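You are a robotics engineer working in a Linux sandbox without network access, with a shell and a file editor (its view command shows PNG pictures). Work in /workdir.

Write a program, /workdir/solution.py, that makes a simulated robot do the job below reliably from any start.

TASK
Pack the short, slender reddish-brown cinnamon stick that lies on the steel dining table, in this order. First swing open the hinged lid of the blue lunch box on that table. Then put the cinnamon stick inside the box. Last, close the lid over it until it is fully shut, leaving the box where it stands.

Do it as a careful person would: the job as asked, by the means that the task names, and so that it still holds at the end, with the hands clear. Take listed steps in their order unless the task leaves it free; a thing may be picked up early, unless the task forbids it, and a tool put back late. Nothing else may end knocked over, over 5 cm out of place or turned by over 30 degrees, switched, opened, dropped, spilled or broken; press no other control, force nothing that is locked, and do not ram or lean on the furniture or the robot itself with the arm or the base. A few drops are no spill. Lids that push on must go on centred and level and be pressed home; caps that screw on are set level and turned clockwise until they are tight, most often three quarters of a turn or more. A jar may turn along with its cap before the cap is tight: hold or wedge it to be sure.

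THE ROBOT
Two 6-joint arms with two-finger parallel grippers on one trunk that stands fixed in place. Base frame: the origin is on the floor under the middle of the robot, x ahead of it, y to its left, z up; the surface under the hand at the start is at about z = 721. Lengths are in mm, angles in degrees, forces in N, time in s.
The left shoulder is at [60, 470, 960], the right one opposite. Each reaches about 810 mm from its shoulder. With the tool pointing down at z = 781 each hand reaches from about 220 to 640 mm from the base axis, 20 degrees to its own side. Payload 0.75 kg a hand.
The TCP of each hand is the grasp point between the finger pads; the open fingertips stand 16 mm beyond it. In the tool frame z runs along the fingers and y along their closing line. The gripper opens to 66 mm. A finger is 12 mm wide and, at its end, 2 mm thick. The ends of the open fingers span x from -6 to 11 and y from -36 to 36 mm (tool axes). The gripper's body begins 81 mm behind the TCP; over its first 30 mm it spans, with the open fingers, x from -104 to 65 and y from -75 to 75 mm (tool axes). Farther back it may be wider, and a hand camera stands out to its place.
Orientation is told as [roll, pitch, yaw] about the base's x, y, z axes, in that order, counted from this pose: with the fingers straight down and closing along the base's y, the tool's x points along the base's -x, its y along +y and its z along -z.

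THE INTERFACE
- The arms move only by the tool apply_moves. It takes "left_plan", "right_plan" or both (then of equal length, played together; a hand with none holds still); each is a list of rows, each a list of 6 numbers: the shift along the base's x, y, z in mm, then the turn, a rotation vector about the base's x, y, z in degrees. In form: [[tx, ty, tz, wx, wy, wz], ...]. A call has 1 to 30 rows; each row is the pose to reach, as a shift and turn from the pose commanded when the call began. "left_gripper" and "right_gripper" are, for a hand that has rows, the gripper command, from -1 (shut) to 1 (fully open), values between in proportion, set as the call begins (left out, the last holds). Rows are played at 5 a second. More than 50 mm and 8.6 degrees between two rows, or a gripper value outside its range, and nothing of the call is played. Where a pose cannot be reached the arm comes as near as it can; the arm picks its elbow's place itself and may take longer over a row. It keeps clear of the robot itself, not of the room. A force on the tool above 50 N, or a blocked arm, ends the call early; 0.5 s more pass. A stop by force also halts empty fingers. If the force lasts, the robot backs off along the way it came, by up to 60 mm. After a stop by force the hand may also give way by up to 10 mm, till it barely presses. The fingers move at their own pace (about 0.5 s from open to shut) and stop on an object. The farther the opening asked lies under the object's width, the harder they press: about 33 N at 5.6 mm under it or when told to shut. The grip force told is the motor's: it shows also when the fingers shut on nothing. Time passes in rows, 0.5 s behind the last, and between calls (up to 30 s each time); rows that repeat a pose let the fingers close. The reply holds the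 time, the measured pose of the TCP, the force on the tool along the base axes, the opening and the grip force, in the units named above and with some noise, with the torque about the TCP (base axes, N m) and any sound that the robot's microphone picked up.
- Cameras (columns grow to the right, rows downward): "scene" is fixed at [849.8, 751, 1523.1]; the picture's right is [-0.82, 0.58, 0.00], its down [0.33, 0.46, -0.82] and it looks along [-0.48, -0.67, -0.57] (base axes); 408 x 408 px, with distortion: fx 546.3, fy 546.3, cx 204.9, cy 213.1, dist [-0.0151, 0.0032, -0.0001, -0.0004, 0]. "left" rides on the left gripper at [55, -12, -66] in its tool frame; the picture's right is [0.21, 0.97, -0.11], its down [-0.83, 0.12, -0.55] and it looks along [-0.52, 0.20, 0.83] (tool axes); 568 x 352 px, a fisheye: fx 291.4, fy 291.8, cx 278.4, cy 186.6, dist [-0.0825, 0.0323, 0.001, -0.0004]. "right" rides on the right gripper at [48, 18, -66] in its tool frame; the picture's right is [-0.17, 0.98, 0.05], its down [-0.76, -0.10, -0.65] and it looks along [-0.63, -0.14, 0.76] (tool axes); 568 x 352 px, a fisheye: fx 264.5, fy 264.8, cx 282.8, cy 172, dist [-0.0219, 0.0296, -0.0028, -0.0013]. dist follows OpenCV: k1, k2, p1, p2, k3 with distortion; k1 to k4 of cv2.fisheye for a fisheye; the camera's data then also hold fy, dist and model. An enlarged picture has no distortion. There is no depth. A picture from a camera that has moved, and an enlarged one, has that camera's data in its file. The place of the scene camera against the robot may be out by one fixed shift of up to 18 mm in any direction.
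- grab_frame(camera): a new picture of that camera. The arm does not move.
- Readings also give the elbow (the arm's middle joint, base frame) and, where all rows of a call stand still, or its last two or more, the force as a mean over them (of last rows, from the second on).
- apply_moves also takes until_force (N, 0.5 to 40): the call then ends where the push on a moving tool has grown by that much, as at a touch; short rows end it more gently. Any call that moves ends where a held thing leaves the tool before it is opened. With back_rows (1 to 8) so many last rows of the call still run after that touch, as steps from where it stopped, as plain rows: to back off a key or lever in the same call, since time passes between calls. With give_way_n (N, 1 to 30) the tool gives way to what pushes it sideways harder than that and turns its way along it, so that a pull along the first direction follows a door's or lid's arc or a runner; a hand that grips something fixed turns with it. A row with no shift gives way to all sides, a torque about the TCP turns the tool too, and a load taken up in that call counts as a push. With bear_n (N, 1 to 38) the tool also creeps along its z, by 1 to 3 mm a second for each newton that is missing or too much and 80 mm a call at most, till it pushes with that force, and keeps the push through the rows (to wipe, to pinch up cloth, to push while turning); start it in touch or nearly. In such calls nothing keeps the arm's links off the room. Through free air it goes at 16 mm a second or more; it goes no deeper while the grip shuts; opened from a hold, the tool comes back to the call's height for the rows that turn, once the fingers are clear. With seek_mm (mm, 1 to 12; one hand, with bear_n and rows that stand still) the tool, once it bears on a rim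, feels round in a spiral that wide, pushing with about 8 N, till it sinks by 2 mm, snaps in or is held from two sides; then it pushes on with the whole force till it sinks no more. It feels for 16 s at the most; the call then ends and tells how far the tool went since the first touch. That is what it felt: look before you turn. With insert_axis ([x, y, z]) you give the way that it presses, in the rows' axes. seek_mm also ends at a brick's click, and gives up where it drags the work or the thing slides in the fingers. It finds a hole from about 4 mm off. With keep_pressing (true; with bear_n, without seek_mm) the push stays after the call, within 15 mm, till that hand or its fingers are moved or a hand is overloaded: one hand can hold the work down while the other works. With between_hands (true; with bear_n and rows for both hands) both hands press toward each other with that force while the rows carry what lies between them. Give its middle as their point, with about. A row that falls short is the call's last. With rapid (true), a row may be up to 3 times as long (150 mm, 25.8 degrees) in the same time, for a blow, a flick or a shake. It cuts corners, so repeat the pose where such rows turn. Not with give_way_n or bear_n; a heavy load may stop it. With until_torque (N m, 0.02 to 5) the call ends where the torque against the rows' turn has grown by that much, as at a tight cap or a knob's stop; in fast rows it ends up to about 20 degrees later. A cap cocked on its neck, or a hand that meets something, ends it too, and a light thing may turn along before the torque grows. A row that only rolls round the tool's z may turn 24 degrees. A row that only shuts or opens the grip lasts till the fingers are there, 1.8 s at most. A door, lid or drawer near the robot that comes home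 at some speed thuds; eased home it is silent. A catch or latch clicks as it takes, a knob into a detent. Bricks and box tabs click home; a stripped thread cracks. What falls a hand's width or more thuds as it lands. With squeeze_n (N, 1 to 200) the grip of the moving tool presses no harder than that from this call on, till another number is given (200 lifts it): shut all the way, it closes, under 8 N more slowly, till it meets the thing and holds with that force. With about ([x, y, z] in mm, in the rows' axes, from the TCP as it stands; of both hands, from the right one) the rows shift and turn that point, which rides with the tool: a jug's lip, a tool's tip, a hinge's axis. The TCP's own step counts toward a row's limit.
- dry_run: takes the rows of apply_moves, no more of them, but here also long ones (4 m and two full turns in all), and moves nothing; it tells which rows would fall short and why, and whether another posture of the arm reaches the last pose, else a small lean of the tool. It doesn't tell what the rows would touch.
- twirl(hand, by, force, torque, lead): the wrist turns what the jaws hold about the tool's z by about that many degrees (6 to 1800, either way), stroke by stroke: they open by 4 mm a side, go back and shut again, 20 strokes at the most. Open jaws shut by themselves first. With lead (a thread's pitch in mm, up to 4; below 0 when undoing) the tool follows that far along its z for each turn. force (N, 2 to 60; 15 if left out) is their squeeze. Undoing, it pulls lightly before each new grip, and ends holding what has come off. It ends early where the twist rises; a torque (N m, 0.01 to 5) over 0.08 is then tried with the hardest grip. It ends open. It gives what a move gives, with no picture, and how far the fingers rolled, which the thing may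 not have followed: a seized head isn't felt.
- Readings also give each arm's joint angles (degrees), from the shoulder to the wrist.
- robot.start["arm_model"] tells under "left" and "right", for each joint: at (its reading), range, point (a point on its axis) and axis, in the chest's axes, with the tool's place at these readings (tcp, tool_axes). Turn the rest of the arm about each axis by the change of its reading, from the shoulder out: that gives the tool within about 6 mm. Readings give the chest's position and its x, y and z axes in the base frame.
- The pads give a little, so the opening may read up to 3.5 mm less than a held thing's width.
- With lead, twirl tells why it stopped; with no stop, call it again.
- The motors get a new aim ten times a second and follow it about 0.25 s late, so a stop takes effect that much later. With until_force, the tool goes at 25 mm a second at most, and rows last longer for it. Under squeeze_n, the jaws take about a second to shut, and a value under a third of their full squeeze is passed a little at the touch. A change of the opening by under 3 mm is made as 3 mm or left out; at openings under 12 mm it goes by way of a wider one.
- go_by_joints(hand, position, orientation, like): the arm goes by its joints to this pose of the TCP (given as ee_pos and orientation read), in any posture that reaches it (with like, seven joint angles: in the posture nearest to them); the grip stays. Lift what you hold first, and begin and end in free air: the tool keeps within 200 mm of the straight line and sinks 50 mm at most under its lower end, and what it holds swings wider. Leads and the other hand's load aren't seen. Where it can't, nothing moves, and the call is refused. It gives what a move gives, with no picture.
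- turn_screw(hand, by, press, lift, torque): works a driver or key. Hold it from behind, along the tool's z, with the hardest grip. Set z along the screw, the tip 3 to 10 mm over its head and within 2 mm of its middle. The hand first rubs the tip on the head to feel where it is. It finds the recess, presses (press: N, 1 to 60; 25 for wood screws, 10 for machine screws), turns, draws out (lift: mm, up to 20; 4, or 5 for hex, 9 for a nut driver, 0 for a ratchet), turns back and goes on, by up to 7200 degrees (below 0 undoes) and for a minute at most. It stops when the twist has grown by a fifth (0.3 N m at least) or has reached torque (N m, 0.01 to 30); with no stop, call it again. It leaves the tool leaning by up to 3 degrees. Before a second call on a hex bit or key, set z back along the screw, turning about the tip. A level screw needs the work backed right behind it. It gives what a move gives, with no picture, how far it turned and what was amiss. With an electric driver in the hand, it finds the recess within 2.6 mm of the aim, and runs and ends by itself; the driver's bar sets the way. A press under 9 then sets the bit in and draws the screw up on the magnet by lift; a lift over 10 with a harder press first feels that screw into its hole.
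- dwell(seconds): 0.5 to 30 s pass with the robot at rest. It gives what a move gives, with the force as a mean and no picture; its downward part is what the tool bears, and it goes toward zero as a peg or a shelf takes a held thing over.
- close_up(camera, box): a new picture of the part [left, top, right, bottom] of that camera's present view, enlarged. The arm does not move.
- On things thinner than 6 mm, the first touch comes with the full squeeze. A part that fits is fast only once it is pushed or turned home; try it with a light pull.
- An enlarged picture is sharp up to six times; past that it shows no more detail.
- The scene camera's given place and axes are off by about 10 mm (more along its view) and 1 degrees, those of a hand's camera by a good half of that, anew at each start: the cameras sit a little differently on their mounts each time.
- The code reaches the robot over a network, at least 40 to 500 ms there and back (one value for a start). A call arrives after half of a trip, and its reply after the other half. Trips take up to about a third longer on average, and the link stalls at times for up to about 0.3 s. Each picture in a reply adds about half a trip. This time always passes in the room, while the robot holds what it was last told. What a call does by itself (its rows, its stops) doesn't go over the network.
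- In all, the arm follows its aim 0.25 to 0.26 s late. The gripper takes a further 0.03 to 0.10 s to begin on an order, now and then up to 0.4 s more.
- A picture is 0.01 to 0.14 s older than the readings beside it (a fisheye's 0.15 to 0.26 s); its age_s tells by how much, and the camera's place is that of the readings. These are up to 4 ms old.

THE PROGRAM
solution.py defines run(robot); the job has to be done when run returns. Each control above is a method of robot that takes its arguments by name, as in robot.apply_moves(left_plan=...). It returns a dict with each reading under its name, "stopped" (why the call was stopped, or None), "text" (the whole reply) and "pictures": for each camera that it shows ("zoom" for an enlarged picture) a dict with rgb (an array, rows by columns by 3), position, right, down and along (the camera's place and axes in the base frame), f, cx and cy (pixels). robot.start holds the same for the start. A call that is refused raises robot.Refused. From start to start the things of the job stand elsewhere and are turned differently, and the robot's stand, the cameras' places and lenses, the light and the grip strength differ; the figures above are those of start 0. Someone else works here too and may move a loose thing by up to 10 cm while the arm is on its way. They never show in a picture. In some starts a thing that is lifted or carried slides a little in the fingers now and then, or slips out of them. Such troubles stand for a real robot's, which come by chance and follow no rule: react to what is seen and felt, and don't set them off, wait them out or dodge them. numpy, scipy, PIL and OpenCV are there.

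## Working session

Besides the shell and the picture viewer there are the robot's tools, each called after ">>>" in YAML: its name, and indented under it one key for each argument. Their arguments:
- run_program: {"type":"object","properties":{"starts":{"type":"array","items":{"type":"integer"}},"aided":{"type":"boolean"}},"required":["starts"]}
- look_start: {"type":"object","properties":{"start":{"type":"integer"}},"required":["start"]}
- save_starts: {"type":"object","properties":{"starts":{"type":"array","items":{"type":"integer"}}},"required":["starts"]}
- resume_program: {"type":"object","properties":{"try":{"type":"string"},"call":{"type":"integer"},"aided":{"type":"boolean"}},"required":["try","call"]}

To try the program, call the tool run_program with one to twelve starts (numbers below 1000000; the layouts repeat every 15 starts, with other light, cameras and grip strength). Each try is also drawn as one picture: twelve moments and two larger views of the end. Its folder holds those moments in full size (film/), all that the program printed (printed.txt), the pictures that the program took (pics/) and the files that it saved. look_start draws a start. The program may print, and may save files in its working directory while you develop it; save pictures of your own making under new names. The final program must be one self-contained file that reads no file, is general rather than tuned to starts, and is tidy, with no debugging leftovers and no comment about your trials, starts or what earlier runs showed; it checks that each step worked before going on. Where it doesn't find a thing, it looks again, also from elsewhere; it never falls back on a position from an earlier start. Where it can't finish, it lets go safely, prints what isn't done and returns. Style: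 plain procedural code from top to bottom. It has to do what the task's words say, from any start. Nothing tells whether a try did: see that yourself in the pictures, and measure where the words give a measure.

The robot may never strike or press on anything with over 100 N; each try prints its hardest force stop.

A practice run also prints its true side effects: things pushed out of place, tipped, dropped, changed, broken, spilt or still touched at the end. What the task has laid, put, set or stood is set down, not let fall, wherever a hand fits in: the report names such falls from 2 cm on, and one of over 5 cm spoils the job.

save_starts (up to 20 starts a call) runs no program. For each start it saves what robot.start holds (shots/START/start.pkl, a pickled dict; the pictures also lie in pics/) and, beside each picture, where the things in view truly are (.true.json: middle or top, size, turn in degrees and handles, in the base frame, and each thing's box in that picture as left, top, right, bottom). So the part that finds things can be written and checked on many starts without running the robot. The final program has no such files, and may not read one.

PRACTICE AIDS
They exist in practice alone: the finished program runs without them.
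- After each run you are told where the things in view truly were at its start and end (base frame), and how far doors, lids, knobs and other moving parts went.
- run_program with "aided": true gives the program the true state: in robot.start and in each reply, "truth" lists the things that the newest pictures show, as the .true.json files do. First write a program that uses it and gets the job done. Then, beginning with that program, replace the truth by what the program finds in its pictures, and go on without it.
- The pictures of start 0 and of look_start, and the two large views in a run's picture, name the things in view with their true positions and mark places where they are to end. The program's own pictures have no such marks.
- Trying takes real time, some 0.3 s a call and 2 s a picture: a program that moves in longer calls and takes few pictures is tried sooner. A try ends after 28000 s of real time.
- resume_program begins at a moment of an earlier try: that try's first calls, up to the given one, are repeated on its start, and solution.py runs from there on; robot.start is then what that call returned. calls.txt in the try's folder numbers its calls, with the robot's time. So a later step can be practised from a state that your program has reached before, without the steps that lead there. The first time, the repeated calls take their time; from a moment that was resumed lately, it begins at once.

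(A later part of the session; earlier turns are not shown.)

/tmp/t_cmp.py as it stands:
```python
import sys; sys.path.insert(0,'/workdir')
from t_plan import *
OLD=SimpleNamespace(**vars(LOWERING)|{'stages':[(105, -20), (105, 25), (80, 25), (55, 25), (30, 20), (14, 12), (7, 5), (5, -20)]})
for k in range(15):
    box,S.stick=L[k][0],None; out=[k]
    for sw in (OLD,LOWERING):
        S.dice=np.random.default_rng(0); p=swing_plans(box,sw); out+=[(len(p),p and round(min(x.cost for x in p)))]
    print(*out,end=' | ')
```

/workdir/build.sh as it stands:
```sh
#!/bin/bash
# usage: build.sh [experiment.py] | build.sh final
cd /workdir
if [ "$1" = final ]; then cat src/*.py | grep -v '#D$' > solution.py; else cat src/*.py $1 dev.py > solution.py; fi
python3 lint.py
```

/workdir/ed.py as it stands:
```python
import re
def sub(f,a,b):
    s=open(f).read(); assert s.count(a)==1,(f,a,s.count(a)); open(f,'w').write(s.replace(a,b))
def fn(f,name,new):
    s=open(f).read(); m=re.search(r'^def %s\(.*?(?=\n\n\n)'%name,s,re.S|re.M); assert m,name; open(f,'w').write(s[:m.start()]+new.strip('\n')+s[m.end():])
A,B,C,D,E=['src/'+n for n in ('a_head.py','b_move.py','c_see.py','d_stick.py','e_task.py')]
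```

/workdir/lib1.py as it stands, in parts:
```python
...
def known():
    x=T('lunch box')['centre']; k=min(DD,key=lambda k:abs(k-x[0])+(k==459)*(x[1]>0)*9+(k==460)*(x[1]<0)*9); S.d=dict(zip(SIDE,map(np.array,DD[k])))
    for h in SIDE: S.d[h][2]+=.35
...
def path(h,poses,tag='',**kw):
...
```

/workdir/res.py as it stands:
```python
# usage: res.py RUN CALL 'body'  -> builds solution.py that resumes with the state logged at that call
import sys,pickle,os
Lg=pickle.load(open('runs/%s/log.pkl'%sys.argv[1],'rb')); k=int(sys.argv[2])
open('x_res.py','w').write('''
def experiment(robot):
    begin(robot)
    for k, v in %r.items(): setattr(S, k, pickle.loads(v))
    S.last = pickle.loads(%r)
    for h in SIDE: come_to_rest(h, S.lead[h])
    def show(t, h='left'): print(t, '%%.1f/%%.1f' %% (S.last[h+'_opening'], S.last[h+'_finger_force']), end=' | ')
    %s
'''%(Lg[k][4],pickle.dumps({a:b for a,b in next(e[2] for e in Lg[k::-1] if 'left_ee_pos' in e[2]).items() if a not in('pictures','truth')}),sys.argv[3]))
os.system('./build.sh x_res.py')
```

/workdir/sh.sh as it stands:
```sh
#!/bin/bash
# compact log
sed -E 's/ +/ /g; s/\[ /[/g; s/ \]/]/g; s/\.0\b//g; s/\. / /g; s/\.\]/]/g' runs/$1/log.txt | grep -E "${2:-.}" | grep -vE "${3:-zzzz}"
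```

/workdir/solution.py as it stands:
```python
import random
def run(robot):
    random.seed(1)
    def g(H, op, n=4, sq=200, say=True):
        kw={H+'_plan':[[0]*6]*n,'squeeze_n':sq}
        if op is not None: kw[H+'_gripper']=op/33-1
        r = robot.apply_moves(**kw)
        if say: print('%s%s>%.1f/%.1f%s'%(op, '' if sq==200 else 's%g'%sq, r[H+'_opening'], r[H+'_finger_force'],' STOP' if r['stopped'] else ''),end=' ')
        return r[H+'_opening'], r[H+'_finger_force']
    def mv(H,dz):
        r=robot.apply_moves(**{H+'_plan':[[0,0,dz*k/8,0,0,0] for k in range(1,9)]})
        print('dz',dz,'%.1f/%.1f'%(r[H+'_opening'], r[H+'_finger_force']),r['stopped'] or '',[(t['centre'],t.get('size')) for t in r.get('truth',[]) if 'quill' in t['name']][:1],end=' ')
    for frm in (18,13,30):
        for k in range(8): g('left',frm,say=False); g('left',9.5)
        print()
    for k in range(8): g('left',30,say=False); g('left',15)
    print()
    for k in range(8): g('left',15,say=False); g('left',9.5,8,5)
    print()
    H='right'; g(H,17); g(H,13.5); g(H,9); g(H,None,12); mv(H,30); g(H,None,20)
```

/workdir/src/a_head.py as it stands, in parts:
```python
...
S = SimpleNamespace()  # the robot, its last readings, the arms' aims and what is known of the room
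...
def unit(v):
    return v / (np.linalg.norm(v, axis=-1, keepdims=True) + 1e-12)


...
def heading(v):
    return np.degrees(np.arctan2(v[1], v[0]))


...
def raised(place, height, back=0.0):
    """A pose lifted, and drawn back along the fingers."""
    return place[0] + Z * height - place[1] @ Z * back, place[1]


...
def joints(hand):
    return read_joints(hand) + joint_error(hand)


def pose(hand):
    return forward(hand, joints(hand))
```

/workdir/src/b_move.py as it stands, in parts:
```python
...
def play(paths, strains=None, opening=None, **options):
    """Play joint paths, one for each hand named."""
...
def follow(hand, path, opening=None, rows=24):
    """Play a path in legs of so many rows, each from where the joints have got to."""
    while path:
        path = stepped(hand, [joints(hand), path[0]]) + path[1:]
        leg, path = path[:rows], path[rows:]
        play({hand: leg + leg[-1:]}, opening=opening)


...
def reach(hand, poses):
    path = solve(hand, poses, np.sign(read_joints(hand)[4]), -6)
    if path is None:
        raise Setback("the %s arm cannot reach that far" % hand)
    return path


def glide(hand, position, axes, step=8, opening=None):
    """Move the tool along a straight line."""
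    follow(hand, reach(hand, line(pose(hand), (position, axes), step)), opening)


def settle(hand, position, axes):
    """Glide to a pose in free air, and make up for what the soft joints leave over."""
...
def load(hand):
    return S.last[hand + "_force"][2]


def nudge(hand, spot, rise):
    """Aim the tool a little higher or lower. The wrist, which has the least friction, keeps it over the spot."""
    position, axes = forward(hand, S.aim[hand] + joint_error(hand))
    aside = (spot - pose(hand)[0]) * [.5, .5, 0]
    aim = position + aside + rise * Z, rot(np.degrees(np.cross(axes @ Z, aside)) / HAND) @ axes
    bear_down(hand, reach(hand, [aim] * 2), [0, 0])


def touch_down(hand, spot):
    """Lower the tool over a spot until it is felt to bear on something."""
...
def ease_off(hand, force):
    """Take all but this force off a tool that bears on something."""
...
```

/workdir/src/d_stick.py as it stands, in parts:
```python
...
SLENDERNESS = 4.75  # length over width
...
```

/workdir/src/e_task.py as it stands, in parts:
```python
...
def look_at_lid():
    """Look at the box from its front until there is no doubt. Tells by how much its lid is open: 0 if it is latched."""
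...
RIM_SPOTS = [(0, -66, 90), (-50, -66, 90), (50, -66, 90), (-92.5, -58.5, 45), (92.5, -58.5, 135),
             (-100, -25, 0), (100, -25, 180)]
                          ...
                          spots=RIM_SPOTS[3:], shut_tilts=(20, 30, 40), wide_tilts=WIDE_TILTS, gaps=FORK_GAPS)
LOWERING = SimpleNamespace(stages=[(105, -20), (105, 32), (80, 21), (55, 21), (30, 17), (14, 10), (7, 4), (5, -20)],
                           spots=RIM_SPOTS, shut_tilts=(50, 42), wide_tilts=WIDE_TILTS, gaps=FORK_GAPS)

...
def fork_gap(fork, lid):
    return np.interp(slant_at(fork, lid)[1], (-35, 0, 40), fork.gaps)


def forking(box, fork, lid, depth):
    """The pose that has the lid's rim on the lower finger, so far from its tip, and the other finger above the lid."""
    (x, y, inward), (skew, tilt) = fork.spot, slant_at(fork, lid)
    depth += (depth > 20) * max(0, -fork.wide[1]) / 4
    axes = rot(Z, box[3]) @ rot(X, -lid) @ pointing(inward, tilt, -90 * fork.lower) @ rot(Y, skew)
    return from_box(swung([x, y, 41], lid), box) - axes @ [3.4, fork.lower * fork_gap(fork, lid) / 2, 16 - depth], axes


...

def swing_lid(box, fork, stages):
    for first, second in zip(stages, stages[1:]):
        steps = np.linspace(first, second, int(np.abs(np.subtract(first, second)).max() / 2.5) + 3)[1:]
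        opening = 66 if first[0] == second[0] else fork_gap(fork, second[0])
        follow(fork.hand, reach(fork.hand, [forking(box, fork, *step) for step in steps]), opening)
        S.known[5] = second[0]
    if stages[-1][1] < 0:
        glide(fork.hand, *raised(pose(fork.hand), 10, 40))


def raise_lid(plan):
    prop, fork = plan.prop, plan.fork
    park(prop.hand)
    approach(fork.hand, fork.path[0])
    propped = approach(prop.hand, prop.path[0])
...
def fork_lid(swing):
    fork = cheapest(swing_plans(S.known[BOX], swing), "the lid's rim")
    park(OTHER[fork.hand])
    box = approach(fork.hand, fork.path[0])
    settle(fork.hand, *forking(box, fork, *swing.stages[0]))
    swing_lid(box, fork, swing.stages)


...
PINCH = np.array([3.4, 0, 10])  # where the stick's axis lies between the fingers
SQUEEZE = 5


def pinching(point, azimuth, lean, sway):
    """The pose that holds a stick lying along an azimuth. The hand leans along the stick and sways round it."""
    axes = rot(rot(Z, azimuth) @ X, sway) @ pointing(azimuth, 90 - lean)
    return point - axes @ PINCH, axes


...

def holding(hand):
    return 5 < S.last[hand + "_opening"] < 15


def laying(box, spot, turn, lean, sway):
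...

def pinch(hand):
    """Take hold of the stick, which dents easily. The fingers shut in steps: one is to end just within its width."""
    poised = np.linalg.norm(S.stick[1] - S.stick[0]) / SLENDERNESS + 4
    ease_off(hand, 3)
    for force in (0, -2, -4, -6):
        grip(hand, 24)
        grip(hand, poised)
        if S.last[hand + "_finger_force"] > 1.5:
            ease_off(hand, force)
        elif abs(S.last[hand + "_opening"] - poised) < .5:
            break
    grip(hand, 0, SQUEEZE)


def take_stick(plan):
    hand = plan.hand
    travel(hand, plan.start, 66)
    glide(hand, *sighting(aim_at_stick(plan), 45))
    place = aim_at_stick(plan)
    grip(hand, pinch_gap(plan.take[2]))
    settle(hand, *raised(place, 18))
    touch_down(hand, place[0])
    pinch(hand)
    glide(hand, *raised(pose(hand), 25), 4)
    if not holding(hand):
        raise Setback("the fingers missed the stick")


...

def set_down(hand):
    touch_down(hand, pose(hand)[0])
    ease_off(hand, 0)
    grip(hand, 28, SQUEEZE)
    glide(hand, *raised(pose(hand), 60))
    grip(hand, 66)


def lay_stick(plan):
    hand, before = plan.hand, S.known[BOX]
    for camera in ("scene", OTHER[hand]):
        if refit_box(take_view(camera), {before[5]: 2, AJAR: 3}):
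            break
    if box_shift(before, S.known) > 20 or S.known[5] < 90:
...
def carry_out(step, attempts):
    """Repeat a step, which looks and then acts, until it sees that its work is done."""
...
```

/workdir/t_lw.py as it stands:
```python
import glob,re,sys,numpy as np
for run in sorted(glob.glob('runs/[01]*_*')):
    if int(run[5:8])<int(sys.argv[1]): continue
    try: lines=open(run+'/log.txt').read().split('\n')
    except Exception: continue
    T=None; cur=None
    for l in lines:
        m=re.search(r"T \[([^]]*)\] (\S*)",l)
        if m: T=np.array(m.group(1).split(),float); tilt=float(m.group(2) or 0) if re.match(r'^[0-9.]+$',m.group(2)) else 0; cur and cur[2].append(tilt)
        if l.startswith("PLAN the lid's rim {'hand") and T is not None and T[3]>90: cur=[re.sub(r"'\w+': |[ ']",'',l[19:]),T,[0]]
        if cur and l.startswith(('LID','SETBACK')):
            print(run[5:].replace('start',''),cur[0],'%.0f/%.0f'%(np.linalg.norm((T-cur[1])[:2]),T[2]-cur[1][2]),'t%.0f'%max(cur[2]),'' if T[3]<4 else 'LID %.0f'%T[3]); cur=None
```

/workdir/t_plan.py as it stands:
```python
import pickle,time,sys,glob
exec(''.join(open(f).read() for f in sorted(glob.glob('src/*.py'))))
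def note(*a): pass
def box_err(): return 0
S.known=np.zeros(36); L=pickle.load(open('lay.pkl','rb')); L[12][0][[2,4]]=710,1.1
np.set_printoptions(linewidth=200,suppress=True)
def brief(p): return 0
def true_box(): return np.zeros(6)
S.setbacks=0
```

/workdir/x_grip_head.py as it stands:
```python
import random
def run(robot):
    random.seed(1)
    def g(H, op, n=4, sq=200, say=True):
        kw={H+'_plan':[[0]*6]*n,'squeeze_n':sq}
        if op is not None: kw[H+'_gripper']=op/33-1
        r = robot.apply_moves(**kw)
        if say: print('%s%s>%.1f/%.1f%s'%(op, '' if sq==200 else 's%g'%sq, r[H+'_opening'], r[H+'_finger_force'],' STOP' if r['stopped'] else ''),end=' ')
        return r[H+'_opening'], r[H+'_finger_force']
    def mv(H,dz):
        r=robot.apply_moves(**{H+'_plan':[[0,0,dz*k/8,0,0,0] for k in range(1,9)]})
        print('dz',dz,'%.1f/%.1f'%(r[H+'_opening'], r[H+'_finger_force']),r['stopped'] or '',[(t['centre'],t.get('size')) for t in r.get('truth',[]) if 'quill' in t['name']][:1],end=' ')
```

```bash
cd /workdir && cat > x_body.txt <<'EOF'
h = HAND_
    def g(a, n=5):
        try: play({h: [joints(h)] * n}, opening=a)
        except Setback: print('STOP', end=' ')
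    along = unit(S.stick[1] - S.stick[0]); mid = S.stick.mean(0); axes = pinching(mid, heading(along), 0, 0)[1]
    if axes[:, 0] @ pose(h)[1][:, 0] < 0: axes = pinching(mid, heading(along) + 180, 0, 0)[1]
    for off, seq in SEQ_:
        place = mid + along * off - axes @ PINCH, axes
        g(30); glide(h, *raised(pose(h), 15)); settle(h, *raised(place, 18)); touch_down(h, place[0]); ease_off(h, 3)
        for a in seq: g(a); show(a, h)
        try:
            glide(h, *raised(pose(h), 20), 4); show('up%.0f' % (TRUE['cinnamon quill']['centre'][2] - S.known[2]), h); g(None, 20); show('', h)
            touch_down(h, pose(h)[0]); ease_off(h, 0); show('dn', h)
        except Setback: print('LOST', end=' ')
        print()
    g(30); glide(h, *raised(pose(h), 30))
EOF
cat > xg.sh <<'EOF'
#!/bin/bash
python3 res.py $1 $2 "$(sed "s/HAND_/'$3'/; s/SEQ_/$4/" x_body.txt)"
EOF
chmod +x xg.sh; ./xg.sh 092_start318 148 right "[(0,(17,12.1,8.9)),(16,(17,12.1,8.9)),(-16,(17,12.1,8.9))]"; ./sh.sh 077_start320 'take_stick|settle/glide' | cut -c1-60 | sed -n '/take_stick/,$p' | head -8
```

```text
UNUSED experiment
#133 take_stick/travel r [270 -120 817] e [-1.8 -4.2 -2] q [
#154 take_stick/travel l [406 202 1017] e [1.5 -0.7 -5.2] q 
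#155 take_stick/travel l [411 55 918] e [0.3 1 -4.3] q [50 4
#156 take_stick/travel l [361 -38 816] e [-2.2 1.1 -2.1] q [
#158 take_stick/glide l [331 -37 766] e [-2.4 4.9 -7.3] q [6
#160 take_stick/grip l [331 -36 766] e [-0.4 1 0.2] q [63 61
#161 settle/glide l [308 -45 747] e [-1.3 -1.8 1.1] q [65 61
#162 settle/glide l [309 -42 744] e [-0.4 1.2 -2] q [65 61 5
```

>>> resume_program:
  try: "092_start318"
  call: 148
  aided: true

```text
start 318: the program ran to its end; ended at 465 s after 109 calls; force stops 0; side effects: cinnamon quill broken; picture: runs/094_start318/film.png
truly, at the start (base frame, mm): lunch box lid middle [576.0, -82.0, 789.0], turned to -0.0 degrees (shut 0.0, open 105.0); cinnamon quill middle [361.0, -259.0, 732.0], turned -6.0 degrees; chopstick middle [416.0, 85.0, 729.0], turned -22.0 degrees; chopstick middle [458.0, 101.0, 729.0], turned -16.0 degrees; used rice bowl middle [453.0, 210.0, 753.0], turned -39.0 degrees; lunch box middle [577.0, -80.0, 746.0], turned -27.0 degrees; table drawer middle [415.0, 40.0, 629.0], slid to 0.0 (shut 0.0, open 255.0)
truly, at the end (base frame, mm): lunch box lid middle [627.0, 24.0, 828.0], turned to 105.0 degrees (shut 0.0, open 105.0); cinnamon quill middle [357.0, -259.0, 732.0], turned -5.0 degrees; lunch box top [585.0, -71.0, 730.0], turned -24.0 degrees; lunch box middle [585.0, -71.0, 746.0], turned -24.0 degrees; table drawer middle [415.0, 40.0, 629.0], slid to 0.0 (shut 0.0, open 255.0); chopstick middle [416.0, 85.0, 729.0], turned -22.0 degrees; used rice bowl middle [453.0, 210.0, 753.0], turned -39.0 degrees; chopstick middle [458.0, 101.0, 729.0], turned -16.0 degrees
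truly, parts that move: lunch box lid turns from 0 (shut) to 105 (open) degrees: -0 at the start, -0 to 105 on the way, 105 at the end; table drawer slides from 0 (shut) to 255 (open) mm: 0 at the start, 0 to 0 on the way, 0 at the end
17 17.5/0.1 | 12.1 12.4/0.1 | STOP 8.9 9.0/0.3 | up2 9.0/0.1 |  9.0/0.0 | dn 9.0/0.1 | 
17 17.0/0.1 | 12.1 12.0/0.1 | 8.9 10.1/0.4 | up2 9.9/0.0 |  9.9/0.1 | dn 10.1/0.8 | 
17 17.0/0.0 | 12.1 12.0/0.1 | 8.9 9.4/0.2 | up2 9.4/0.0 |  9.4/0.0 | dn 9.4/0.0 |
```

```bash
cd /workdir && ./sh.sh 094_start318 | sed -E 's/ q \[[^]]*\]//; s/ d5 [^ ]*//; s/ T \[[^]]*\] 0//; s/ e \[[^]]*\]//; s/nudge.bear_down/n/; s/experiment.//' | awk '$2!="n" || $0~/ 1[0-9]\] / ' | head -48; python3 - <<'EOF'
import pickle
L=pickle.load(open('/workdir/runs/094_start318/log.pkl','rb'))
prev=None
for k,e in enumerate(L):
    t=[t for t in e[2].get('truth',[]) if 'quill' in t['name'] and 'size' in t]
    if t and t[0]!=prev: prev=t[0]; print(k,{a:b for a,b in t[0].items() if a in('centre','yaw','tilt','size')} if k else t[0])
    if e[2].get('stopped'): print(k,e[2]['stopped'])
EOF
```

```text
#1 g r [357 -260 745] F [3 7 2] 29.7 
#2 glide r [355 -263 758] F [8 6 -10] 30.4 
#3 settle/glide r [358 -262 763] F [11 6 -9] 30.4 
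#14 n r [358 -259 746] F [-12 -7 11] 30.8 1.8 
#15 n r [359 -259 746] F [-10 -7 15] 30.8 1.4 
#17 g r [359 -261 745] F [0 0 0] 17.5 
#18 g r [359 -261 745] F [2 2 0] 12.4 
#19 g r [359 -261 745] F [2 1 1] 9 stopped in row 4 (right hand): the held thing left the tool; the commanded pose is now the measured one 
#20 glide r [356 -262 762] F [6 3 -11] 9 
#21 g r [356 -262 762] F [5 3 -10] 9 
#33 n r [357 -261 745] F [-8 -6 10] 9.2 
#34 n r [358 -261 745] F [-9 -7 16] 8.7 
#37 g r [350 -262 746] F [3 7 0] 29 
#38 glide r [354 -263 764] F [9 7 -12] 29.9 
#39 settle/glide r [357 -277 764] F [10 8 -9] 29.9 
#50 n r [357 -275 746] F [-10 -6 11] 29.9 
#51 n r [357 -275 745] F [-13 -8 17] 29.4 
#53 g r [357 -276 746] F [3 2 -1] 17 
#54 g r [357 -276 745] F [7 3 -2] 12 
#55 g r [356 -276 745] F [-3 -1 -1] 10.1 
#56 glide r [353 -278 763] F [7 4 -11] 9.9 
#57 g r [353 -278 763] F [6 4 -10] 9.9 
#68 n r [355 -277 745] F [-10 -6 12] 9.7 
#70 g r [346 -276 746] F [-6 1 3] 28.3 
#71 glide r [352 -278 761] F [7 5 -12] 29.9 
#72 settle/glide r [363 -245 765] F [-9 -8 3] 29.9 
#73 settle/glide r [357 -244 762] F [-3 -3 3] 29.9 
#74 settle/glide r [362 -245 764] F [-4 -2 -7] 29.9 
#86 n r [360 -243 745] F [-9 -4 13] 29.4 
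#88 g r [360 -245 746] F [2 1 -2] 17 
#89 g r [360 -246 746] F [2 1 -1] 12 
#90 g r [360 -246 746] F [6 4 -2] 9.4 
#91 glide r [355 -249 762] F [3 2 -10] 9.4 
#92 g r [355 -249 762] F [3 1 -10] 9.4 
#105 n r [358 -248 746] F [2 -2 14] 9.9 1.3 
#108 g r [347 -248 746] F [-3 5 0] 28.8 
#109 glide r [355 -251 779] F [-1 0 -11] 30.4 
cpu 0.58
0 {'name': 'cinnamon quill', 'centre': [361.0, -259.0, 732.0], 'size': [12.0, 53.0, 12.0], 'yaw': -6.0, 'tilt': 0, 'foot_top_z': [726.0, 738.0]}
19 stopped in row 4 (right hand): the held thing left the tool; the commanded pose is now the measured one
26 {'centre': [360.0, -259.0, 732.0], 'size': [12.0, 53.0, 12.0], 'yaw': -6.0, 'tilt': 0}
27 {'centre': [358.0, -259.0, 732.0], 'size': [12.0, 53.0, 12.0], 'yaw': -6.0, 'tilt': 0}
30 {'centre': [359.0, -259.0, 732.0], 'size': [12.0, 53.0, 12.0], 'yaw': -6.0, 'tilt': 0}
31 {'centre': [360.0, -259.0, 732.0], 'size': [12.0, 53.0, 12.0], 'yaw': -6.0, 'tilt': 0}
63 {'centre': [359.0, -259.0, 732.0], 'size': [12.0, 53.0, 12.0], 'yaw': -6.0, 'tilt': 0}
64 {'centre': [359.0, -259.0, 732.0], 'size': [12.0, 53.0, 12.0], 'yaw': -7.0, 'tilt': 0}
90 {'centre': [360.0, -259.0, 732.0], 'size': [12.0, 53.0, 12.0], 'yaw': -9.0, 'tilt': 0}
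91 {'centre': [359.0, -259.0, 732.0], 'size': [12.0, 53.0, 12.0], 'yaw': -7.0, 'tilt': 0}
97 {'centre': [358.0, -259.0, 732.0], 'size': [12.0, 53.0, 12.0], 'yaw': -7.0, 'tilt': 0}
98 {'centre': [358.0, -259.0, 732.0], 'size': [12.0, 53.0, 12.0], 'yaw': -6.0, 'tilt': 0}
102 {'centre': [358.0, -259.0, 732.0], 'size': [12.0, 53.0, 12.0], 'yaw': -7.0, 'tilt': 0}
106 {'centre': [357.0, -259.0, 732.0], 'size': [12.0, 53.0, 12.0], 'yaw': -5.0, 'tilt': 0}
```

```bash
cd /workdir && cat > xs.sh <<'EOF'
#!/bin/bash
# hand start squeeze
(cat x_grip_head.py; echo "    H='$1'; g(H,40,say=False); g(H,$2); g(H,0,14,$3); g(H,None,10,$3)") > solution.py
EOF
chmod +x xs.sh; ./xs.sh right 24.4 5
```

```text
(no output)
```

>>> resume_program:
  try: "092_start318"
  call: 148

```text
start 318: the program ran to its end; ended at 332 s after 4 calls; force stops 0; side effects: cinnamon quill is still touched; picture: runs/095_start318/film.png
truly, at the start (base frame, mm): lunch box lid middle [576.0, -82.0, 789.0], turned to -0.0 degrees (shut 0.0, open 105.0); cinnamon quill middle [361.0, -259.0, 732.0], turned -6.0 degrees; chopstick middle [416.0, 85.0, 729.0], turned -22.0 degrees; chopstick middle [458.0, 101.0, 729.0], turned -16.0 degrees; used rice bowl middle [453.0, 210.0, 753.0], turned -39.0 degrees; lunch box middle [577.0, -80.0, 746.0], turned -27.0 degrees; table drawer middle [415.0, 40.0, 629.0], slid to 0.0 (shut 0.0, open 255.0)
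truly, at the end (base frame, mm): lunch box lid middle [627.0, 24.0, 828.0], turned to 105.0 degrees (shut 0.0, open 105.0); cinnamon quill middle [359.0, -259.0, 732.0], turned -6.0 degrees; lunch box top [585.0, -71.0, 730.0], turned -24.0 degrees; lunch box middle [585.0, -71.0, 746.0], turned -24.0 degrees; table drawer middle [415.0, 40.0, 629.0], slid to 0.0 (shut 0.0, open 255.0); chopstick middle [416.0, 85.0, 729.0], turned -22.0 degrees; used rice bowl middle [453.0, 210.0, 753.0], turned -39.0 degrees; chopstick middle [458.0, 101.0, 729.0], turned -16.0 degrees
truly, parts that move: lunch box lid turns from 0 (shut) to 105 (open) degrees: -0 at the start, -0 to 105 on the way, 105 at the end; table drawer slides from 0 (shut) to 255 (open) mm: 0 at the start, 0 to 0 on the way, 0 at the end
24.4>24.6/0.0 0s5>9.4/6.7 Nones5>9.4/6.4
```

```bash
cd /workdir && ./xs.sh right 25.5 5
```

```text
(no output)
```

>>> resume_program:
  try: "092_start318"
  call: 148

```text
start 318: the program ran to its end; ended at 332 s after 4 calls; force stops 0; side effects: cinnamon quill broken; cinnamon quill is still touched; picture: runs/096_start318/film.png
truly, at the start (base frame, mm): lunch box lid middle [576.0, -82.0, 789.0], turned to -0.0 degrees (shut 0.0, open 105.0); cinnamon quill middle [361.0, -259.0, 732.0], turned -6.0 degrees; chopstick middle [416.0, 85.0, 729.0], turned -22.0 degrees; chopstick middle [458.0, 101.0, 729.0], turned -16.0 degrees; used rice bowl middle [453.0, 210.0, 753.0], turned -39.0 degrees; lunch box middle [577.0, -80.0, 746.0], turned -27.0 degrees; table drawer middle [415.0, 40.0, 629.0], slid to 0.0 (shut 0.0, open 255.0)
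truly, at the end (base frame, mm): lunch box lid middle [627.0, 24.0, 828.0], turned to 105.0 degrees (shut 0.0, open 105.0); cinnamon quill middle [359.0, -259.0, 732.0], turned -6.0 degrees; lunch box top [585.0, -71.0, 730.0], turned -24.0 degrees; lunch box middle [585.0, -71.0, 746.0], turned -24.0 degrees; table drawer middle [415.0, 40.0, 629.0], slid to 0.0 (shut 0.0, open 255.0); chopstick middle [416.0, 85.0, 729.0], turned -22.0 degrees; used rice bowl middle [453.0, 210.0, 753.0], turned -39.0 degrees; chopstick middle [458.0, 101.0, 729.0], turned -16.0 degrees
truly, parts that move: lunch box lid turns from 0 (shut) to 105 (open) degrees: -0 at the start, -0 to 105 on the way, 105 at the end; table drawer slides from 0 (shut) to 255 (open) mm: 0 at the start, 0 to 0 on the way, 0 at the end
25.5>25.8/0.0 0s5>6.0/6.4 Nones5>6.0/6.4
```

```bash
cd /workdir && ./xs.sh right 26.6 5
```

```text
(no output)
```

>>> resume_program:
  try: "092_start318"
  call: 148

```text
start 318: the program ran to its end; ended at 332 s after 4 calls; force stops 0; side effects: cinnamon quill broken; cinnamon quill is still touched; picture: runs/097_start318/film.png
truly, at the start (base frame, mm): lunch box lid middle [576.0, -82.0, 789.0], turned to -0.0 degrees (shut 0.0, open 105.0); cinnamon quill middle [361.0, -259.0, 732.0], turned -6.0 degrees; chopstick middle [416.0, 85.0, 729.0], turned -22.0 degrees; chopstick middle [458.0, 101.0, 729.0], turned -16.0 degrees; used rice bowl middle [453.0, 210.0, 753.0], turned -39.0 degrees; lunch box middle [577.0, -80.0, 746.0], turned -27.0 degrees; table drawer middle [415.0, 40.0, 629.0], slid to 0.0 (shut 0.0, open 255.0)
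truly, at the end (base frame, mm): lunch box lid middle [627.0, 24.0, 828.0], turned to 105.0 degrees (shut 0.0, open 105.0); cinnamon quill middle [359.0, -259.0, 732.0], turned -6.0 degrees; lunch box top [585.0, -71.0, 730.0], turned -24.0 degrees; lunch box middle [585.0, -71.0, 746.0], turned -24.0 degrees; table drawer middle [415.0, 40.0, 629.0], slid to 0.0 (shut 0.0, open 255.0); chopstick middle [416.0, 85.0, 729.0], turned -22.0 degrees; used rice bowl middle [453.0, 210.0, 753.0], turned -39.0 degrees; chopstick middle [458.0, 101.0, 729.0], turned -16.0 degrees
truly, parts that move: lunch box lid turns from 0 (shut) to 105 (open) degrees: -0 at the start, -0 to 105 on the way, 105 at the end; table drawer slides from 0 (shut) to 255 (open) mm: 0 at the start, 0 to 0 on the way, 0 at the end
26.6>26.7/0.0 0s5>6.0/6.2 Nones5>6.0/5.9
```

```bash
cd /workdir && cat x_grip_head.py - > solution.py <<'EOF'
    mv('right',40); print()
    for H in ('right','left'):
      for frm in (0,18,30):
        print(H,frm,end=': ')
        for k in range(16):
            a=13.2-.3*k
            g(H,frm or a+3.6,2,say=False); o,F=g(H,a,3,say=False); print('%.1f%s'%(o-a,'/%.1f'%F if F>.3 else ''),end=' ')
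        print()
EOF
```

```text
(no output)
```

>>> resume_program:
  try: "092_start318"
  call: 148

```text
start 318: the program ran to its end; ended at 569 s after 193 calls; force stops 0; side effects: none; picture: runs/098_start318/film.png
truly, at the start (base frame, mm): lunch box lid middle [576.0, -82.0, 789.0], turned to -0.0 degrees (shut 0.0, open 105.0); cinnamon quill middle [361.0, -259.0, 732.0], turned -6.0 degrees; chopstick middle [416.0, 85.0, 729.0], turned -22.0 degrees; chopstick middle [458.0, 101.0, 729.0], turned -16.0 degrees; used rice bowl middle [453.0, 210.0, 753.0], turned -39.0 degrees; lunch box middle [577.0, -80.0, 746.0], turned -27.0 degrees; table drawer middle [415.0, 40.0, 629.0], slid to 0.0 (shut 0.0, open 255.0)
truly, at the end (base frame, mm): lunch box lid middle [627.0, 24.0, 828.0], turned to 105.0 degrees (shut 0.0, open 105.0); cinnamon quill middle [361.0, -259.0, 732.0], turned -6.0 degrees; lunch box top [585.0, -71.0, 730.0], turned -24.0 degrees; lunch box middle [585.0, -71.0, 746.0], turned -24.0 degrees; table drawer middle [415.0, 40.0, 629.0], slid to 0.0 (shut 0.0, open 255.0); chopstick middle [416.0, 85.0, 729.0], turned -22.0 degrees; used rice bowl middle [453.0, 210.0, 753.0], turned -39.0 degrees; chopstick middle [458.0, 101.0, 729.0], turned -16.0 degrees
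truly, parts that move: lunch box lid turns from 0 (shut) to 105 (open) degrees: -0 at the start, -0 to 105 on the way, 105 at the end; table drawer slides from 0 (shut) to 255 (open) mm: 0 at the start, 0 to 0 on the way, 0 at the end
dz 40 24.4/0.0  [] 
right 0: 0.1 -0.5 -0.2 0.1 0.4 -0.2 0.1 0.4 -0.5 -0.2 0.1 0.4 -0.6 0.4 0.4 0.3 
right 18: -0.1 0.2 0.5 -0.3 0.0 0.3 -0.4 -0.1 0.2 0.5 -0.3 0.0 0.3 0.1 0.0 -0.6 
right 30: -0.1 0.2 0.5 -0.1 0.2 0.5 -0.4 -0.1 0.2 -0.4 -0.1 0.2 0.5 0.8 -0.7 -0.2 
left 0: -0.1 0.2 0.5 -0.3 0.0 0.3 -0.4 -0.1 0.2 0.5 -0.3 0.0 0.1 0.1 0.0 0.0 
left 18: -0.5 -0.2 0.1 0.4 -0.3 0.0 0.3 -0.3 0.0 0.3 -0.8 -0.9 0.3 0.6 0.7 0.7 
left 30: 0.4 -0.5 -0.2 0.1 0.4 -0.2 0.1 0.4 -0.2 0.1 0.4 -0.9 0.3 0.4 0.2 -0.2
```

```bash
cd /workdir && cat > xs.sh <<'EOF'
#!/bin/bash
(cat x_grip_head.py; cat <<EOT
    H='$1'
    for k in range(14):
        a=round(13.5-.4*k,1)
        g(H,a+3.6,2,say=False); o,F=g(H,a,3)
        if F>.9: break
    mv(H,25)
    for s in $2: g(H,0,12,s); g(H,None,10,s)
EOT
) > solution.py
EOF
./xs.sh right "(1,2,3,4,5)"
```

```text
(no output)
```

>>> resume_program:
  try: "092_start318"
  call: 148
  aided: true

```text
start 318: the program ran to its end; ended at 369 s after 25 calls; force stops 0; side effects: cinnamon quill broken; cinnamon quill is still touched; picture: runs/099_start318/film.png
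truly, at the start (base frame, mm): lunch box lid middle [576.0, -82.0, 789.0], turned to -0.0 degrees (shut 0.0, open 105.0); cinnamon quill middle [361.0, -259.0, 732.0], turned -6.0 degrees; chopstick middle [416.0, 85.0, 729.0], turned -22.0 degrees; chopstick middle [458.0, 101.0, 729.0], turned -16.0 degrees; used rice bowl middle [453.0, 210.0, 753.0], turned -39.0 degrees; lunch box middle [577.0, -80.0, 746.0], turned -27.0 degrees; table drawer middle [415.0, 40.0, 629.0], slid to 0.0 (shut 0.0, open 255.0)
truly, at the end (base frame, mm): lunch box lid middle [627.0, 24.0, 828.0], turned to 105.0 degrees (shut 0.0, open 105.0); cinnamon quill middle [356.0, -261.0, 750.0], turned -6.0 degrees; lunch box top [585.0, -71.0, 730.0], turned -24.0 degrees; lunch box middle [585.0, -71.0, 746.0], turned -24.0 degrees; table drawer middle [415.0, 40.0, 629.0], slid to 0.0 (shut 0.0, open 255.0); chopstick middle [416.0, 85.0, 729.0], turned -22.0 degrees; used rice bowl middle [453.0, 210.0, 753.0], turned -39.0 degrees; chopstick middle [458.0, 101.0, 729.0], turned -16.0 degrees
truly, parts that move: lunch box lid turns from 0 (shut) to 105 (open) degrees: -0 at the start, -0 to 105 on the way, 105 at the end; table drawer slides from 0 (shut) to 255 (open) mm: 0 at the start, 0 to 0 on the way, 0 at the end
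13.5>13.8/0.1 13.1>13.3/0.1 12.7>13.1/0.2 12.3>11.7/0.1 11.9>12.4/0.1 11.5>11.7/0.0 11.1>11.0/1.7 dz 25 11.0/0.9  [([357.0, -261.0, 749.0], [12.0, 53.0, 12.0])] 0s1>11.0/1.5 Nones1>11.0/1.9 0s2>11.0/1.4 Nones2>11.0/1.3 0s3>6.2/3.5 Nones3>6.2/3.8 0s4>6.2/3.0 Nones4>6.2/4.0 0s5>6.2/3.9 Nones5>6.2/3.8
```

```bash
cd /workdir && python3 - <<'EOF'
import sys; sys.path.insert(0,'/workdir')
from ed import *
fn(B,'grip','''
def grip(hand, opening):
    """Set the fingers' opening. Tells how hard they press."""
    play({hand: [joints(hand)] * 3}, opening=opening)
    return S.last[hand + "_finger_force"]
''')
sub(E,'SQUEEZE = 5\n','TOUCH, HOLD = .45, 1.5  # forces of the fingers\n')
fn(E,'holding','''
def holding(hand):
    return 4 < S.last[hand + "_opening"] < 16 and S.last[hand + "_finger_force"] > TOUCH
''')
fn(E,'pinch','''
def pinch(hand):
    """Shut the fingers a little farther each time, until they just hold the stick: a firm squeeze may crush it.

    They cannot make small moves, so they open in between. Fingers that drag on the table are first raised off it."""
    opening = np.linalg.norm(S.stick[1] - S.stick[0]) / SLENDERNESS + 2.2
    ease_off(hand, 3)
    for _ in range(50):
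        if grip(hand, opening + 4) > TOUCH:
            nudge(hand, pose(hand)[0], 1.5)
        elif opening < 5 or grip(hand, opening) > HOLD:
            break
        else:
            opening -= .3
''')
sub(E,'''    glide(hand, *raised(pose(hand), 25), 4)
    if not holding(hand):
        raise''','''    glide(hand, *raised(pose(hand), 16), 4)
    if not holding(hand):
        grip(hand, 28)
        raise''')
fn(E,'set_down','''
def set_down(hand):
    """Lower the stick until it lies, and let go. It may leave the light grip as it lands."""
    try:
        touch_down(hand, pose(hand)[0])
        ease_off(hand, 0)
    except Setback:
        if holding(hand):
            raise
    grip(hand, 28)
    glide(hand, *raised(pose(hand), 60))
    grip(hand, 66)
''')
sub(E,'''            if not holding(hand):
                grip(hand, None)
''','')
sub(E,'''[(105, -20), (105, 32), (80, 21), (55, 21), (30, 17), (14, 10), (7, 4), (5, -20)],
                           spots=RIM_SPOTS, shut_tilts=(50, 42)''','''[(105, -20), (105, 32), (80, 21), (55, 21), (30, 20), (12, 20), (0, -20)],
                           spots=RIM_SPOTS, shut_tilts=(35, 28, 42)''')
fn(E,'swing_lid','''
def swing_lid(box, fork, stages):
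    """Take a fork through these stages. It leaves a lowered lid briskly, or the light box would come along."""
    for first, second in zip(stages, stages[1:]):
        if second == LOWERING.stages[-1]:
            play({fork.hand: reach(fork.hand, [forking(box, fork, *second)] * 2)}, rapid=True)
        else:
            steps = np.linspace(first, second, int(np.abs(np.subtract(first, second)).max() / 2.5) + 3)[1:]
            opening = 66 if first[0] == second[0] else fork_gap(fork, second[0])
            follow(fork.hand, reach(fork.hand, [forking(box, fork, *step) for step in steps]), opening)
        S.known[5] = second[0]
    if stages[-1][1] < 0:
        glide(fork.hand, *raised(pose(fork.hand), 10, 40))
''')
EOF
sed -i "s/OLD=SimpleNamespace(\*\*vars(LOWERING)|{/OLD=SimpleNamespace(**vars(LOWERING)|{'shut_tilts':(50,42),/" /tmp/t_cmp.py; python3 /tmp/t_cmp.py; ./build.sh; echo; ./sh.sh 092_start325 | grep -B3 "rim {'hand" | grep -E '^#|^LID' | cut -c1-20 | tr '\n' ';'
```

```text
0 (52, 6) (43, 7) | 1 (37, 8) (32, 6) | 2 (28, 7) (19, 3) | 3 (24, 19) (12, 18) | 4 (27, 26) (14, 24) | 5 (28, 3) (23, 1) | 6 (59, 6) (32, 7) | 7 (35, 4) (28, 5) | 8 (34, 6) (28, 3) | 9 (51, 6) (38, 6) | 10 (22, 11) (15, 9) | 11 (56, 12) (37, 10) | 12 (30, 8) (10, 4) | 13 (69, 11) (44, 16) | 14 (60, 2) (17, 6) | 
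#169 gaze/travel r [;LID 106.12 105;#194 gaze/travel r [;LID 105.65 105;#219 gaze/travel r [;LID 105.85 105;
```

```bash
cd /workdir && cat > x_low.txt <<'EOF'
for k in range(4):
        S.setbacks = k
        fork_lid(LOWERING); look_at_lid()
        if k < 3: carry_out(open_lid, 6)
EOF
python3 res.py 092_start325 170 "$(cat x_low.txt)"
```

```text
UNUSED experiment
```

>>> resume_program:
  try: "092_start325"
  call: 170
  aided: true

```text
start 325: the program ran to its end; ended at 737 s after 146 calls; force stops 0; side effects: lunch box was pushed out of place; picture: runs/100_start325/film.png
truly, at the start (base frame, mm): lunch box lid middle [543.0, -141.0, 797.0], turned to -0.0 degrees (shut 0.0, open 105.0); cinnamon quill middle [419.0, 64.0, 732.0], turned 134.0 degrees; chopstick middle [556.0, 163.0, 729.0], turned 6.0 degrees; chopstick middle [517.0, 262.0, 729.0], turned 1.0 degrees; table drawer middle [419.0, 87.0, 629.0], slid to 0.0 (shut 0.0, open 255.0); lunch box middle [546.0, -139.0, 749.0], turned -48.0 degrees; used rice bowl middle [510.0, 356.0, 752.0], turned -124.0 degrees
truly, at the end (base frame, mm): lunch box lid middle [550.0, -83.0, 801.0], turned to 2.6 degrees (shut 0.0, open 105.0); cinnamon quill middle [556.0, -77.0, 736.0], turned 35.0 degrees; lunch box top [552.0, -82.0, 730.0], turned -56.0 degrees; lunch box middle [552.0, -82.0, 749.0], turned -56.0 degrees; used rice bowl middle [510.0, 356.0, 752.0], turned -124.0 degrees; chopstick middle [556.0, 163.0, 729.0], turned 6.0 degrees; chopstick middle [517.0, 262.0, 729.0], turned 1.0 degrees
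truly, parts that move: lunch box lid turns from 0 (shut) to 105 (open) degrees: -0 at the start, -0 to 105 on the way, 2.6 at the end; table drawer slides from 0 (shut) to 255 (open) mm: 0 at the start, 0 to 0 on the way, 0 at the end
```

```bash
cd /workdir && R=$(ls runs | tail -1); python3 t_jam.py $R; ./sh.sh $R 'thud|SETBACK|click' | cut -c1-200; python3 res.py 087_start324 274 "$(cat x_low.txt)"
```

```text
100_325 s1.11 105:d31 l 10 u 22 m 0| 89:d25 l 10 u -1 m 0| 55:d20 l  2 u 11 m 0| 32:d19 l  2 u 10 m 2| 11:d18 l  2 u 10 m 3|  3:d10 l  2 u 11 m21
100_325 s1.11 105:d33 l 10 u 22 m 0| 88:d26 l 17 u -3 m 1| 56:d19 l  2 u 13 m 1| 30:d19 l  0 u 13 m 1| 10:d17 l -1 u 13 m 2|  3:d-18 l 15 u 31 m 2
100_325 s1.11 105:d36 l  4 u 26 m 0| 86:d26 l 10 u  0 m 0| 55:d21 l -1 u 14 m 0| 30:d19 l -0 u 15 m 0| 10:d16 l -0 u 13 m 1|  3:d-18 l 16 u 29 m 1
100_325 s1.11 105:d32 l  9 u 23 m 0| 87:d27 l 16 u -2 m 0| 54:d18 l  1 u 14 m 0| 30:d16 l  1 u 12 m 1| 10:d14 l  1 u 10 m 3|  3:d-16 l 16 u 24 m 3
UNUSED experiment
```

>>> resume_program:
  try: "087_start324"
  call: 274
  aided: true

```text
start 324: the program ran to its end; ended at 1109 s after 196 calls; force stops 0; side effects: lunch box was pushed out of place; picture: runs/101_start324/film.png
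truly, at the start (base frame, mm): lunch box lid middle [484.0, -107.0, 781.0], turned to -0.0 degrees (shut 0.0, open 105.0); cinnamon quill middle [312.0, 36.0, 723.0], turned -109.0 degrees; chopstick middle [494.0, 153.0, 720.0], turned 22.0 degrees; lunch box middle [484.0, -109.0, 738.0], turned 167.0 degrees; chopstick middle [520.0, 218.0, 720.0], turned 3.0 degrees; used rice bowl middle [529.0, 317.0, 744.0], turned -55.0 degrees; table drawer middle [393.0, 78.0, 620.0], slid to 0.0 (shut 0.0, open 255.0)
truly, at the end (base frame, mm): lunch box lid middle [408.0, -103.0, 784.0], turned to 2.6 degrees (shut 0.0, open 105.0); cinnamon quill middle [365.0, -12.0, 723.0], turned -116.0 degrees; chopstick middle [494.0, 153.0, 720.0], turned 22.0 degrees; lunch box middle [408.0, -105.0, 738.0], turned 157.0 degrees; chopstick middle [520.0, 218.0, 720.0], turned 3.0 degrees; table drawer middle [393.0, 78.0, 620.0], slid to 0.0 (shut 0.0, open 255.0); used rice bowl middle [529.0, 317.0, 744.0], turned -55.0 degrees
truly, parts that move: lunch box lid turns from 0 (shut) to 105 (open) degrees: -0 at the start, -0 to 105 on the way, 2.6 at the end; table drawer slides from 0 (shut) to 255 (open) mm: 0 at the start, 0 to 0 on the way, 0 at the end
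```

```bash
cd /workdir && R=$(ls runs | tail -1); python3 t_jam.py $R; ./sh.sh $R 'thud|SETBACK|click' | cut -c1-200
```

```text
101_324 s1.00 105:d32 l  9 u 26 m 0| 91:d25 l 18 u -0 m 2| 55:d21 l -1 u 18 m 2| 28:d17 l -2 u 16 m 1|  9:d15 l -2 u 13 m 3|  3:d-11 l  8 u 27 m 5
101_324 s0.99 105:d33 l  9 u 27 m 0| 91:d26 l 18 u -1 m 2| 55:d21 l  1 u 16 m 2| 28:d18 l -1 u 15 m 0|  8:d14 l -2 u 14 m 3|  3:d-14 l 13 u 28 m 2
101_324 s1.00 105:d35 l  8 u 27 m 0| 91:d26 l 17 u  0 m 2| 56:d22 l -0 u 18 m 2| 28:d19 l -2 u 16 m 0|  9:d16 l -1 u 16 m 1|  3:d 1 l -4 u 28 m21
101_324 s1.00 105:d32 l 10 u 26 m 0| 91:d25 l 18 u -1 m 1| 55:d22 l  1 u 16 m 1| 28:d19 l -1 u 16 m 0|  9:d15 l -1 u 16 m 3|  9:d14 l -1 u 19 m26
```

```bash
cd /workdir && sed -i 's/(12, 20), (0, -20)\]/(15, 20), (0, -35)]/' src/e_task.py && python3 res.py 092_start325 170 "$(cat x_low.txt)"
```

```text
UNUSED experiment
```

>>> resume_program:
  try: "092_start325"
  call: 170
  aided: true

```text
start 325: the program ran to its end; ended at 803 s after 174 calls; force stops 0; side effects: lunch box was pushed out of place; picture: runs/102_start325/film.png
truly, at the start (base frame, mm): lunch box lid middle [543.0, -141.0, 797.0], turned to -0.0 degrees (shut 0.0, open 105.0); cinnamon quill middle [419.0, 64.0, 732.0], turned 134.0 degrees; chopstick middle [556.0, 163.0, 729.0], turned 6.0 degrees; chopstick middle [517.0, 262.0, 729.0], turned 1.0 degrees; table drawer middle [419.0, 87.0, 629.0], slid to 0.0 (shut 0.0, open 255.0); lunch box middle [546.0, -139.0, 749.0], turned -48.0 degrees; used rice bowl middle [510.0, 356.0, 752.0], turned -124.0 degrees
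truly, at the end (base frame, mm): lunch box lid middle [548.0, -64.0, 801.0], turned to 2.6 degrees (shut 0.0, open 105.0); cinnamon quill middle [555.0, -60.0, 736.0], turned 27.0 degrees; lunch box top [550.0, -63.0, 730.0], turned -64.0 degrees; lunch box middle [550.0, -63.0, 749.0], turned -64.0 degrees; chopstick middle [556.0, 163.0, 729.0], turned 6.0 degrees; used rice bowl middle [510.0, 356.0, 752.0], turned -124.0 degrees; chopstick middle [517.0, 262.0, 729.0], turned 1.0 degrees
truly, parts that move: lunch box lid turns from 0 (shut) to 105 (open) degrees: -0 at the start, -0 to 105 on the way, 2.6 at the end; table drawer slides from 0 (shut) to 255 (open) mm: 0 at the start, 0 to 0 on the way, 0 at the end
```

```bash
cd /workdir && R=$(ls runs | tail -1); python3 t_jam.py $R; ./sh.sh $R 'thud|SETBACK|click' | cut -c1-200; python3 res.py 087_start324 274 "$(cat x_low.txt)"
```

```text
102_325 s1.11 105:d32 l 13 u 20 m 0| 89:d25 l 10 u -1 m 0| 56:d19 l  2 u 11 m 0| 32:d20 l  2 u 10 m 1| 14:d19 l  2 u 10 m 3|  3:d-20 l 19 u 24 m 8
102_325 s1.11 105:d32 l 10 u 22 m 0| 89:d23 l 11 u -2 m 0| 58:d23 l  1 u 11 m 1| 30:d19 l  1 u 11 m 1|  9:d19 l  0 u  9 m 3|  8:d10 l  0 u 12 m31
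102_325 s1.11  74:d26 l 19 u 13 m 0| 85:d26 l 12 u  1 m 0|105:d26 l  7 u  4 m 0|105:d-16 l 26 u 28 m 0
102_325 s1.11 105:d35 l  3 u 26 m 0| 86:d25 l 11 u -1 m 0| 55:d22 l  1 u 12 m 1| 30:d21 l  1 u 12 m 1| 14:d19 l  1 u 11 m 3|  3:d-31 l 23 u 42 m 4
102_325 s1.11 105:d31 l 11 u 22 m 0| 89:d23 l 12 u -2 m 0| 54:d20 l  1 u 12 m 0| 29:d17 l -0 u 13 m 2| 14:d15 l -0 u 13 m 3|  3:d-35 l 30 u 39 m 2
UNUSED experiment
```

>>> resume_program:
  try: "087_start324"
  call: 274
  aided: true

```text
start 324: the program ran to its end; ended at 1119 s after 203 calls; force stops 0; side effects: none; picture: runs/103_start324/film.png
truly, at the start (base frame, mm): lunch box lid middle [484.0, -107.0, 781.0], turned to -0.0 degrees (shut 0.0, open 105.0); cinnamon quill middle [312.0, 36.0, 723.0], turned -109.0 degrees; chopstick middle [494.0, 153.0, 720.0], turned 22.0 degrees; lunch box middle [484.0, -109.0, 738.0], turned 167.0 degrees; chopstick middle [520.0, 218.0, 720.0], turned 3.0 degrees; used rice bowl middle [529.0, 317.0, 744.0], turned -55.0 degrees; table drawer middle [393.0, 78.0, 620.0], slid to 0.0 (shut 0.0, open 255.0)
truly, at the end (base frame, mm): lunch box lid middle [469.0, -130.0, 784.0], turned to 2.6 degrees (shut 0.0, open 105.0); cinnamon quill middle [365.0, -12.0, 723.0], turned -117.0 degrees; lunch box middle [469.0, -131.0, 738.0], turned 173.0 degrees; chopstick middle [494.0, 153.0, 720.0], turned 22.0 degrees; chopstick middle [520.0, 218.0, 720.0], turned 3.0 degrees; table drawer middle [393.0, 78.0, 620.0], slid to 0.0 (shut 0.0, open 255.0); used rice bowl middle [529.0, 317.0, 744.0], turned -55.0 degrees
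truly, parts that move: lunch box lid turns from 0 (shut) to 105 (open) degrees: -0 at the start, -0 to 105 on the way, 2.6 at the end; table drawer slides from 0 (shut) to 255 (open) mm: 0 at the start, 0 to 0 on the way, 0 at the end
```

```bash
cd /workdir && R=$(ls runs | tail -1); python3 t_jam.py $R; ./sh.sh $R 'thud|SETBACK|click' | cut -c1-200; python3 t_lw.py 100
```

```text
103_324 s1.00 105:d32 l 10 u 25 m 0| 90:d26 l 17 u  1 m 1| 54:d20 l -2 u 18 m 1| 28:d17 l -2 u 17 m 1| 12:d15 l -2 u 14 m 2|  3:d-28 l 24 u 34 m 1
103_324 s1.00 105:d33 l  9 u 26 m 0| 90:d24 l 18 u -1 m 1| 54:d21 l -1 u 18 m 1| 27:d17 l -2 u 16 m 1| 12:d14 l -2 u 15 m 2| 13:d10 l -2 u 21 m35
103_324 s1.00 105:d31 l 10 u 26 m 0| 88:d24 l 17 u  0 m 0| 53:d20 l -2 u 19 m 0| 28:d19 l -2 u 17 m 1| 12:d18 l -2 u 16 m 0|  3:d-29 l 25 u 36 m 3
103_324 s1.00 105:d32 l  8 u 27 m 0| 88:d24 l 16 u  2 m 1| 52:d19 l -4 u 20 m 1| 26:d16 l -4 u 17 m 2| 10:d12 l -4 u 16 m 2|  3:d-26 l 22 u 37 m 5
100_325 {left,(-92.5,-58.5,45),-1,(0,35),(0,0),2.0} 2/-1 t0 
100_325 {left,(-92.5,-58.5,45),-1,(0,35),(0,-12),11.0} 1/0 t0 
100_325 {left,(-92.5,-58.5,45),-1,(0,42),(0,0),15.0} 3/-1 t0 
101_324 {right,(92.5,-58.5,135),-1,(0,42),(0,0),6.0} 2/-1 t0 
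101_324 {right,(92.5,-58.5,135),1,(0,35),(0,0),3.0} 21/-3 t0 
101_324 {right,(92.5,-58.5,135),1,(0,35),(0,0),12.0} 34/-15 t0 
102_325 {left,(-100,-25,0),-1,(-20,35),(0,0),8.0} 53/-13 t0 LID 74
102_325 {left,(-100,-25,0),-1,(0,35),(0,-12),7.0} 4/-2 t0 
102_325 {left,(-100,-25,0),-1,(0,35),(0,0),5.0} 2/-1 t0 
103_324 {right,(92.5,-58.5,135),1,(0,42),(0,0),9.0} 35/-5 t0 
103_324 {right,(92.5,-58.5,135),1,(-20,35),(0,0),9.0} 3/1 t0 
103_324 {right,(92.5,-58.5,135),-1,(0,42),(0,0),10.0} 5/-1 t0 
```

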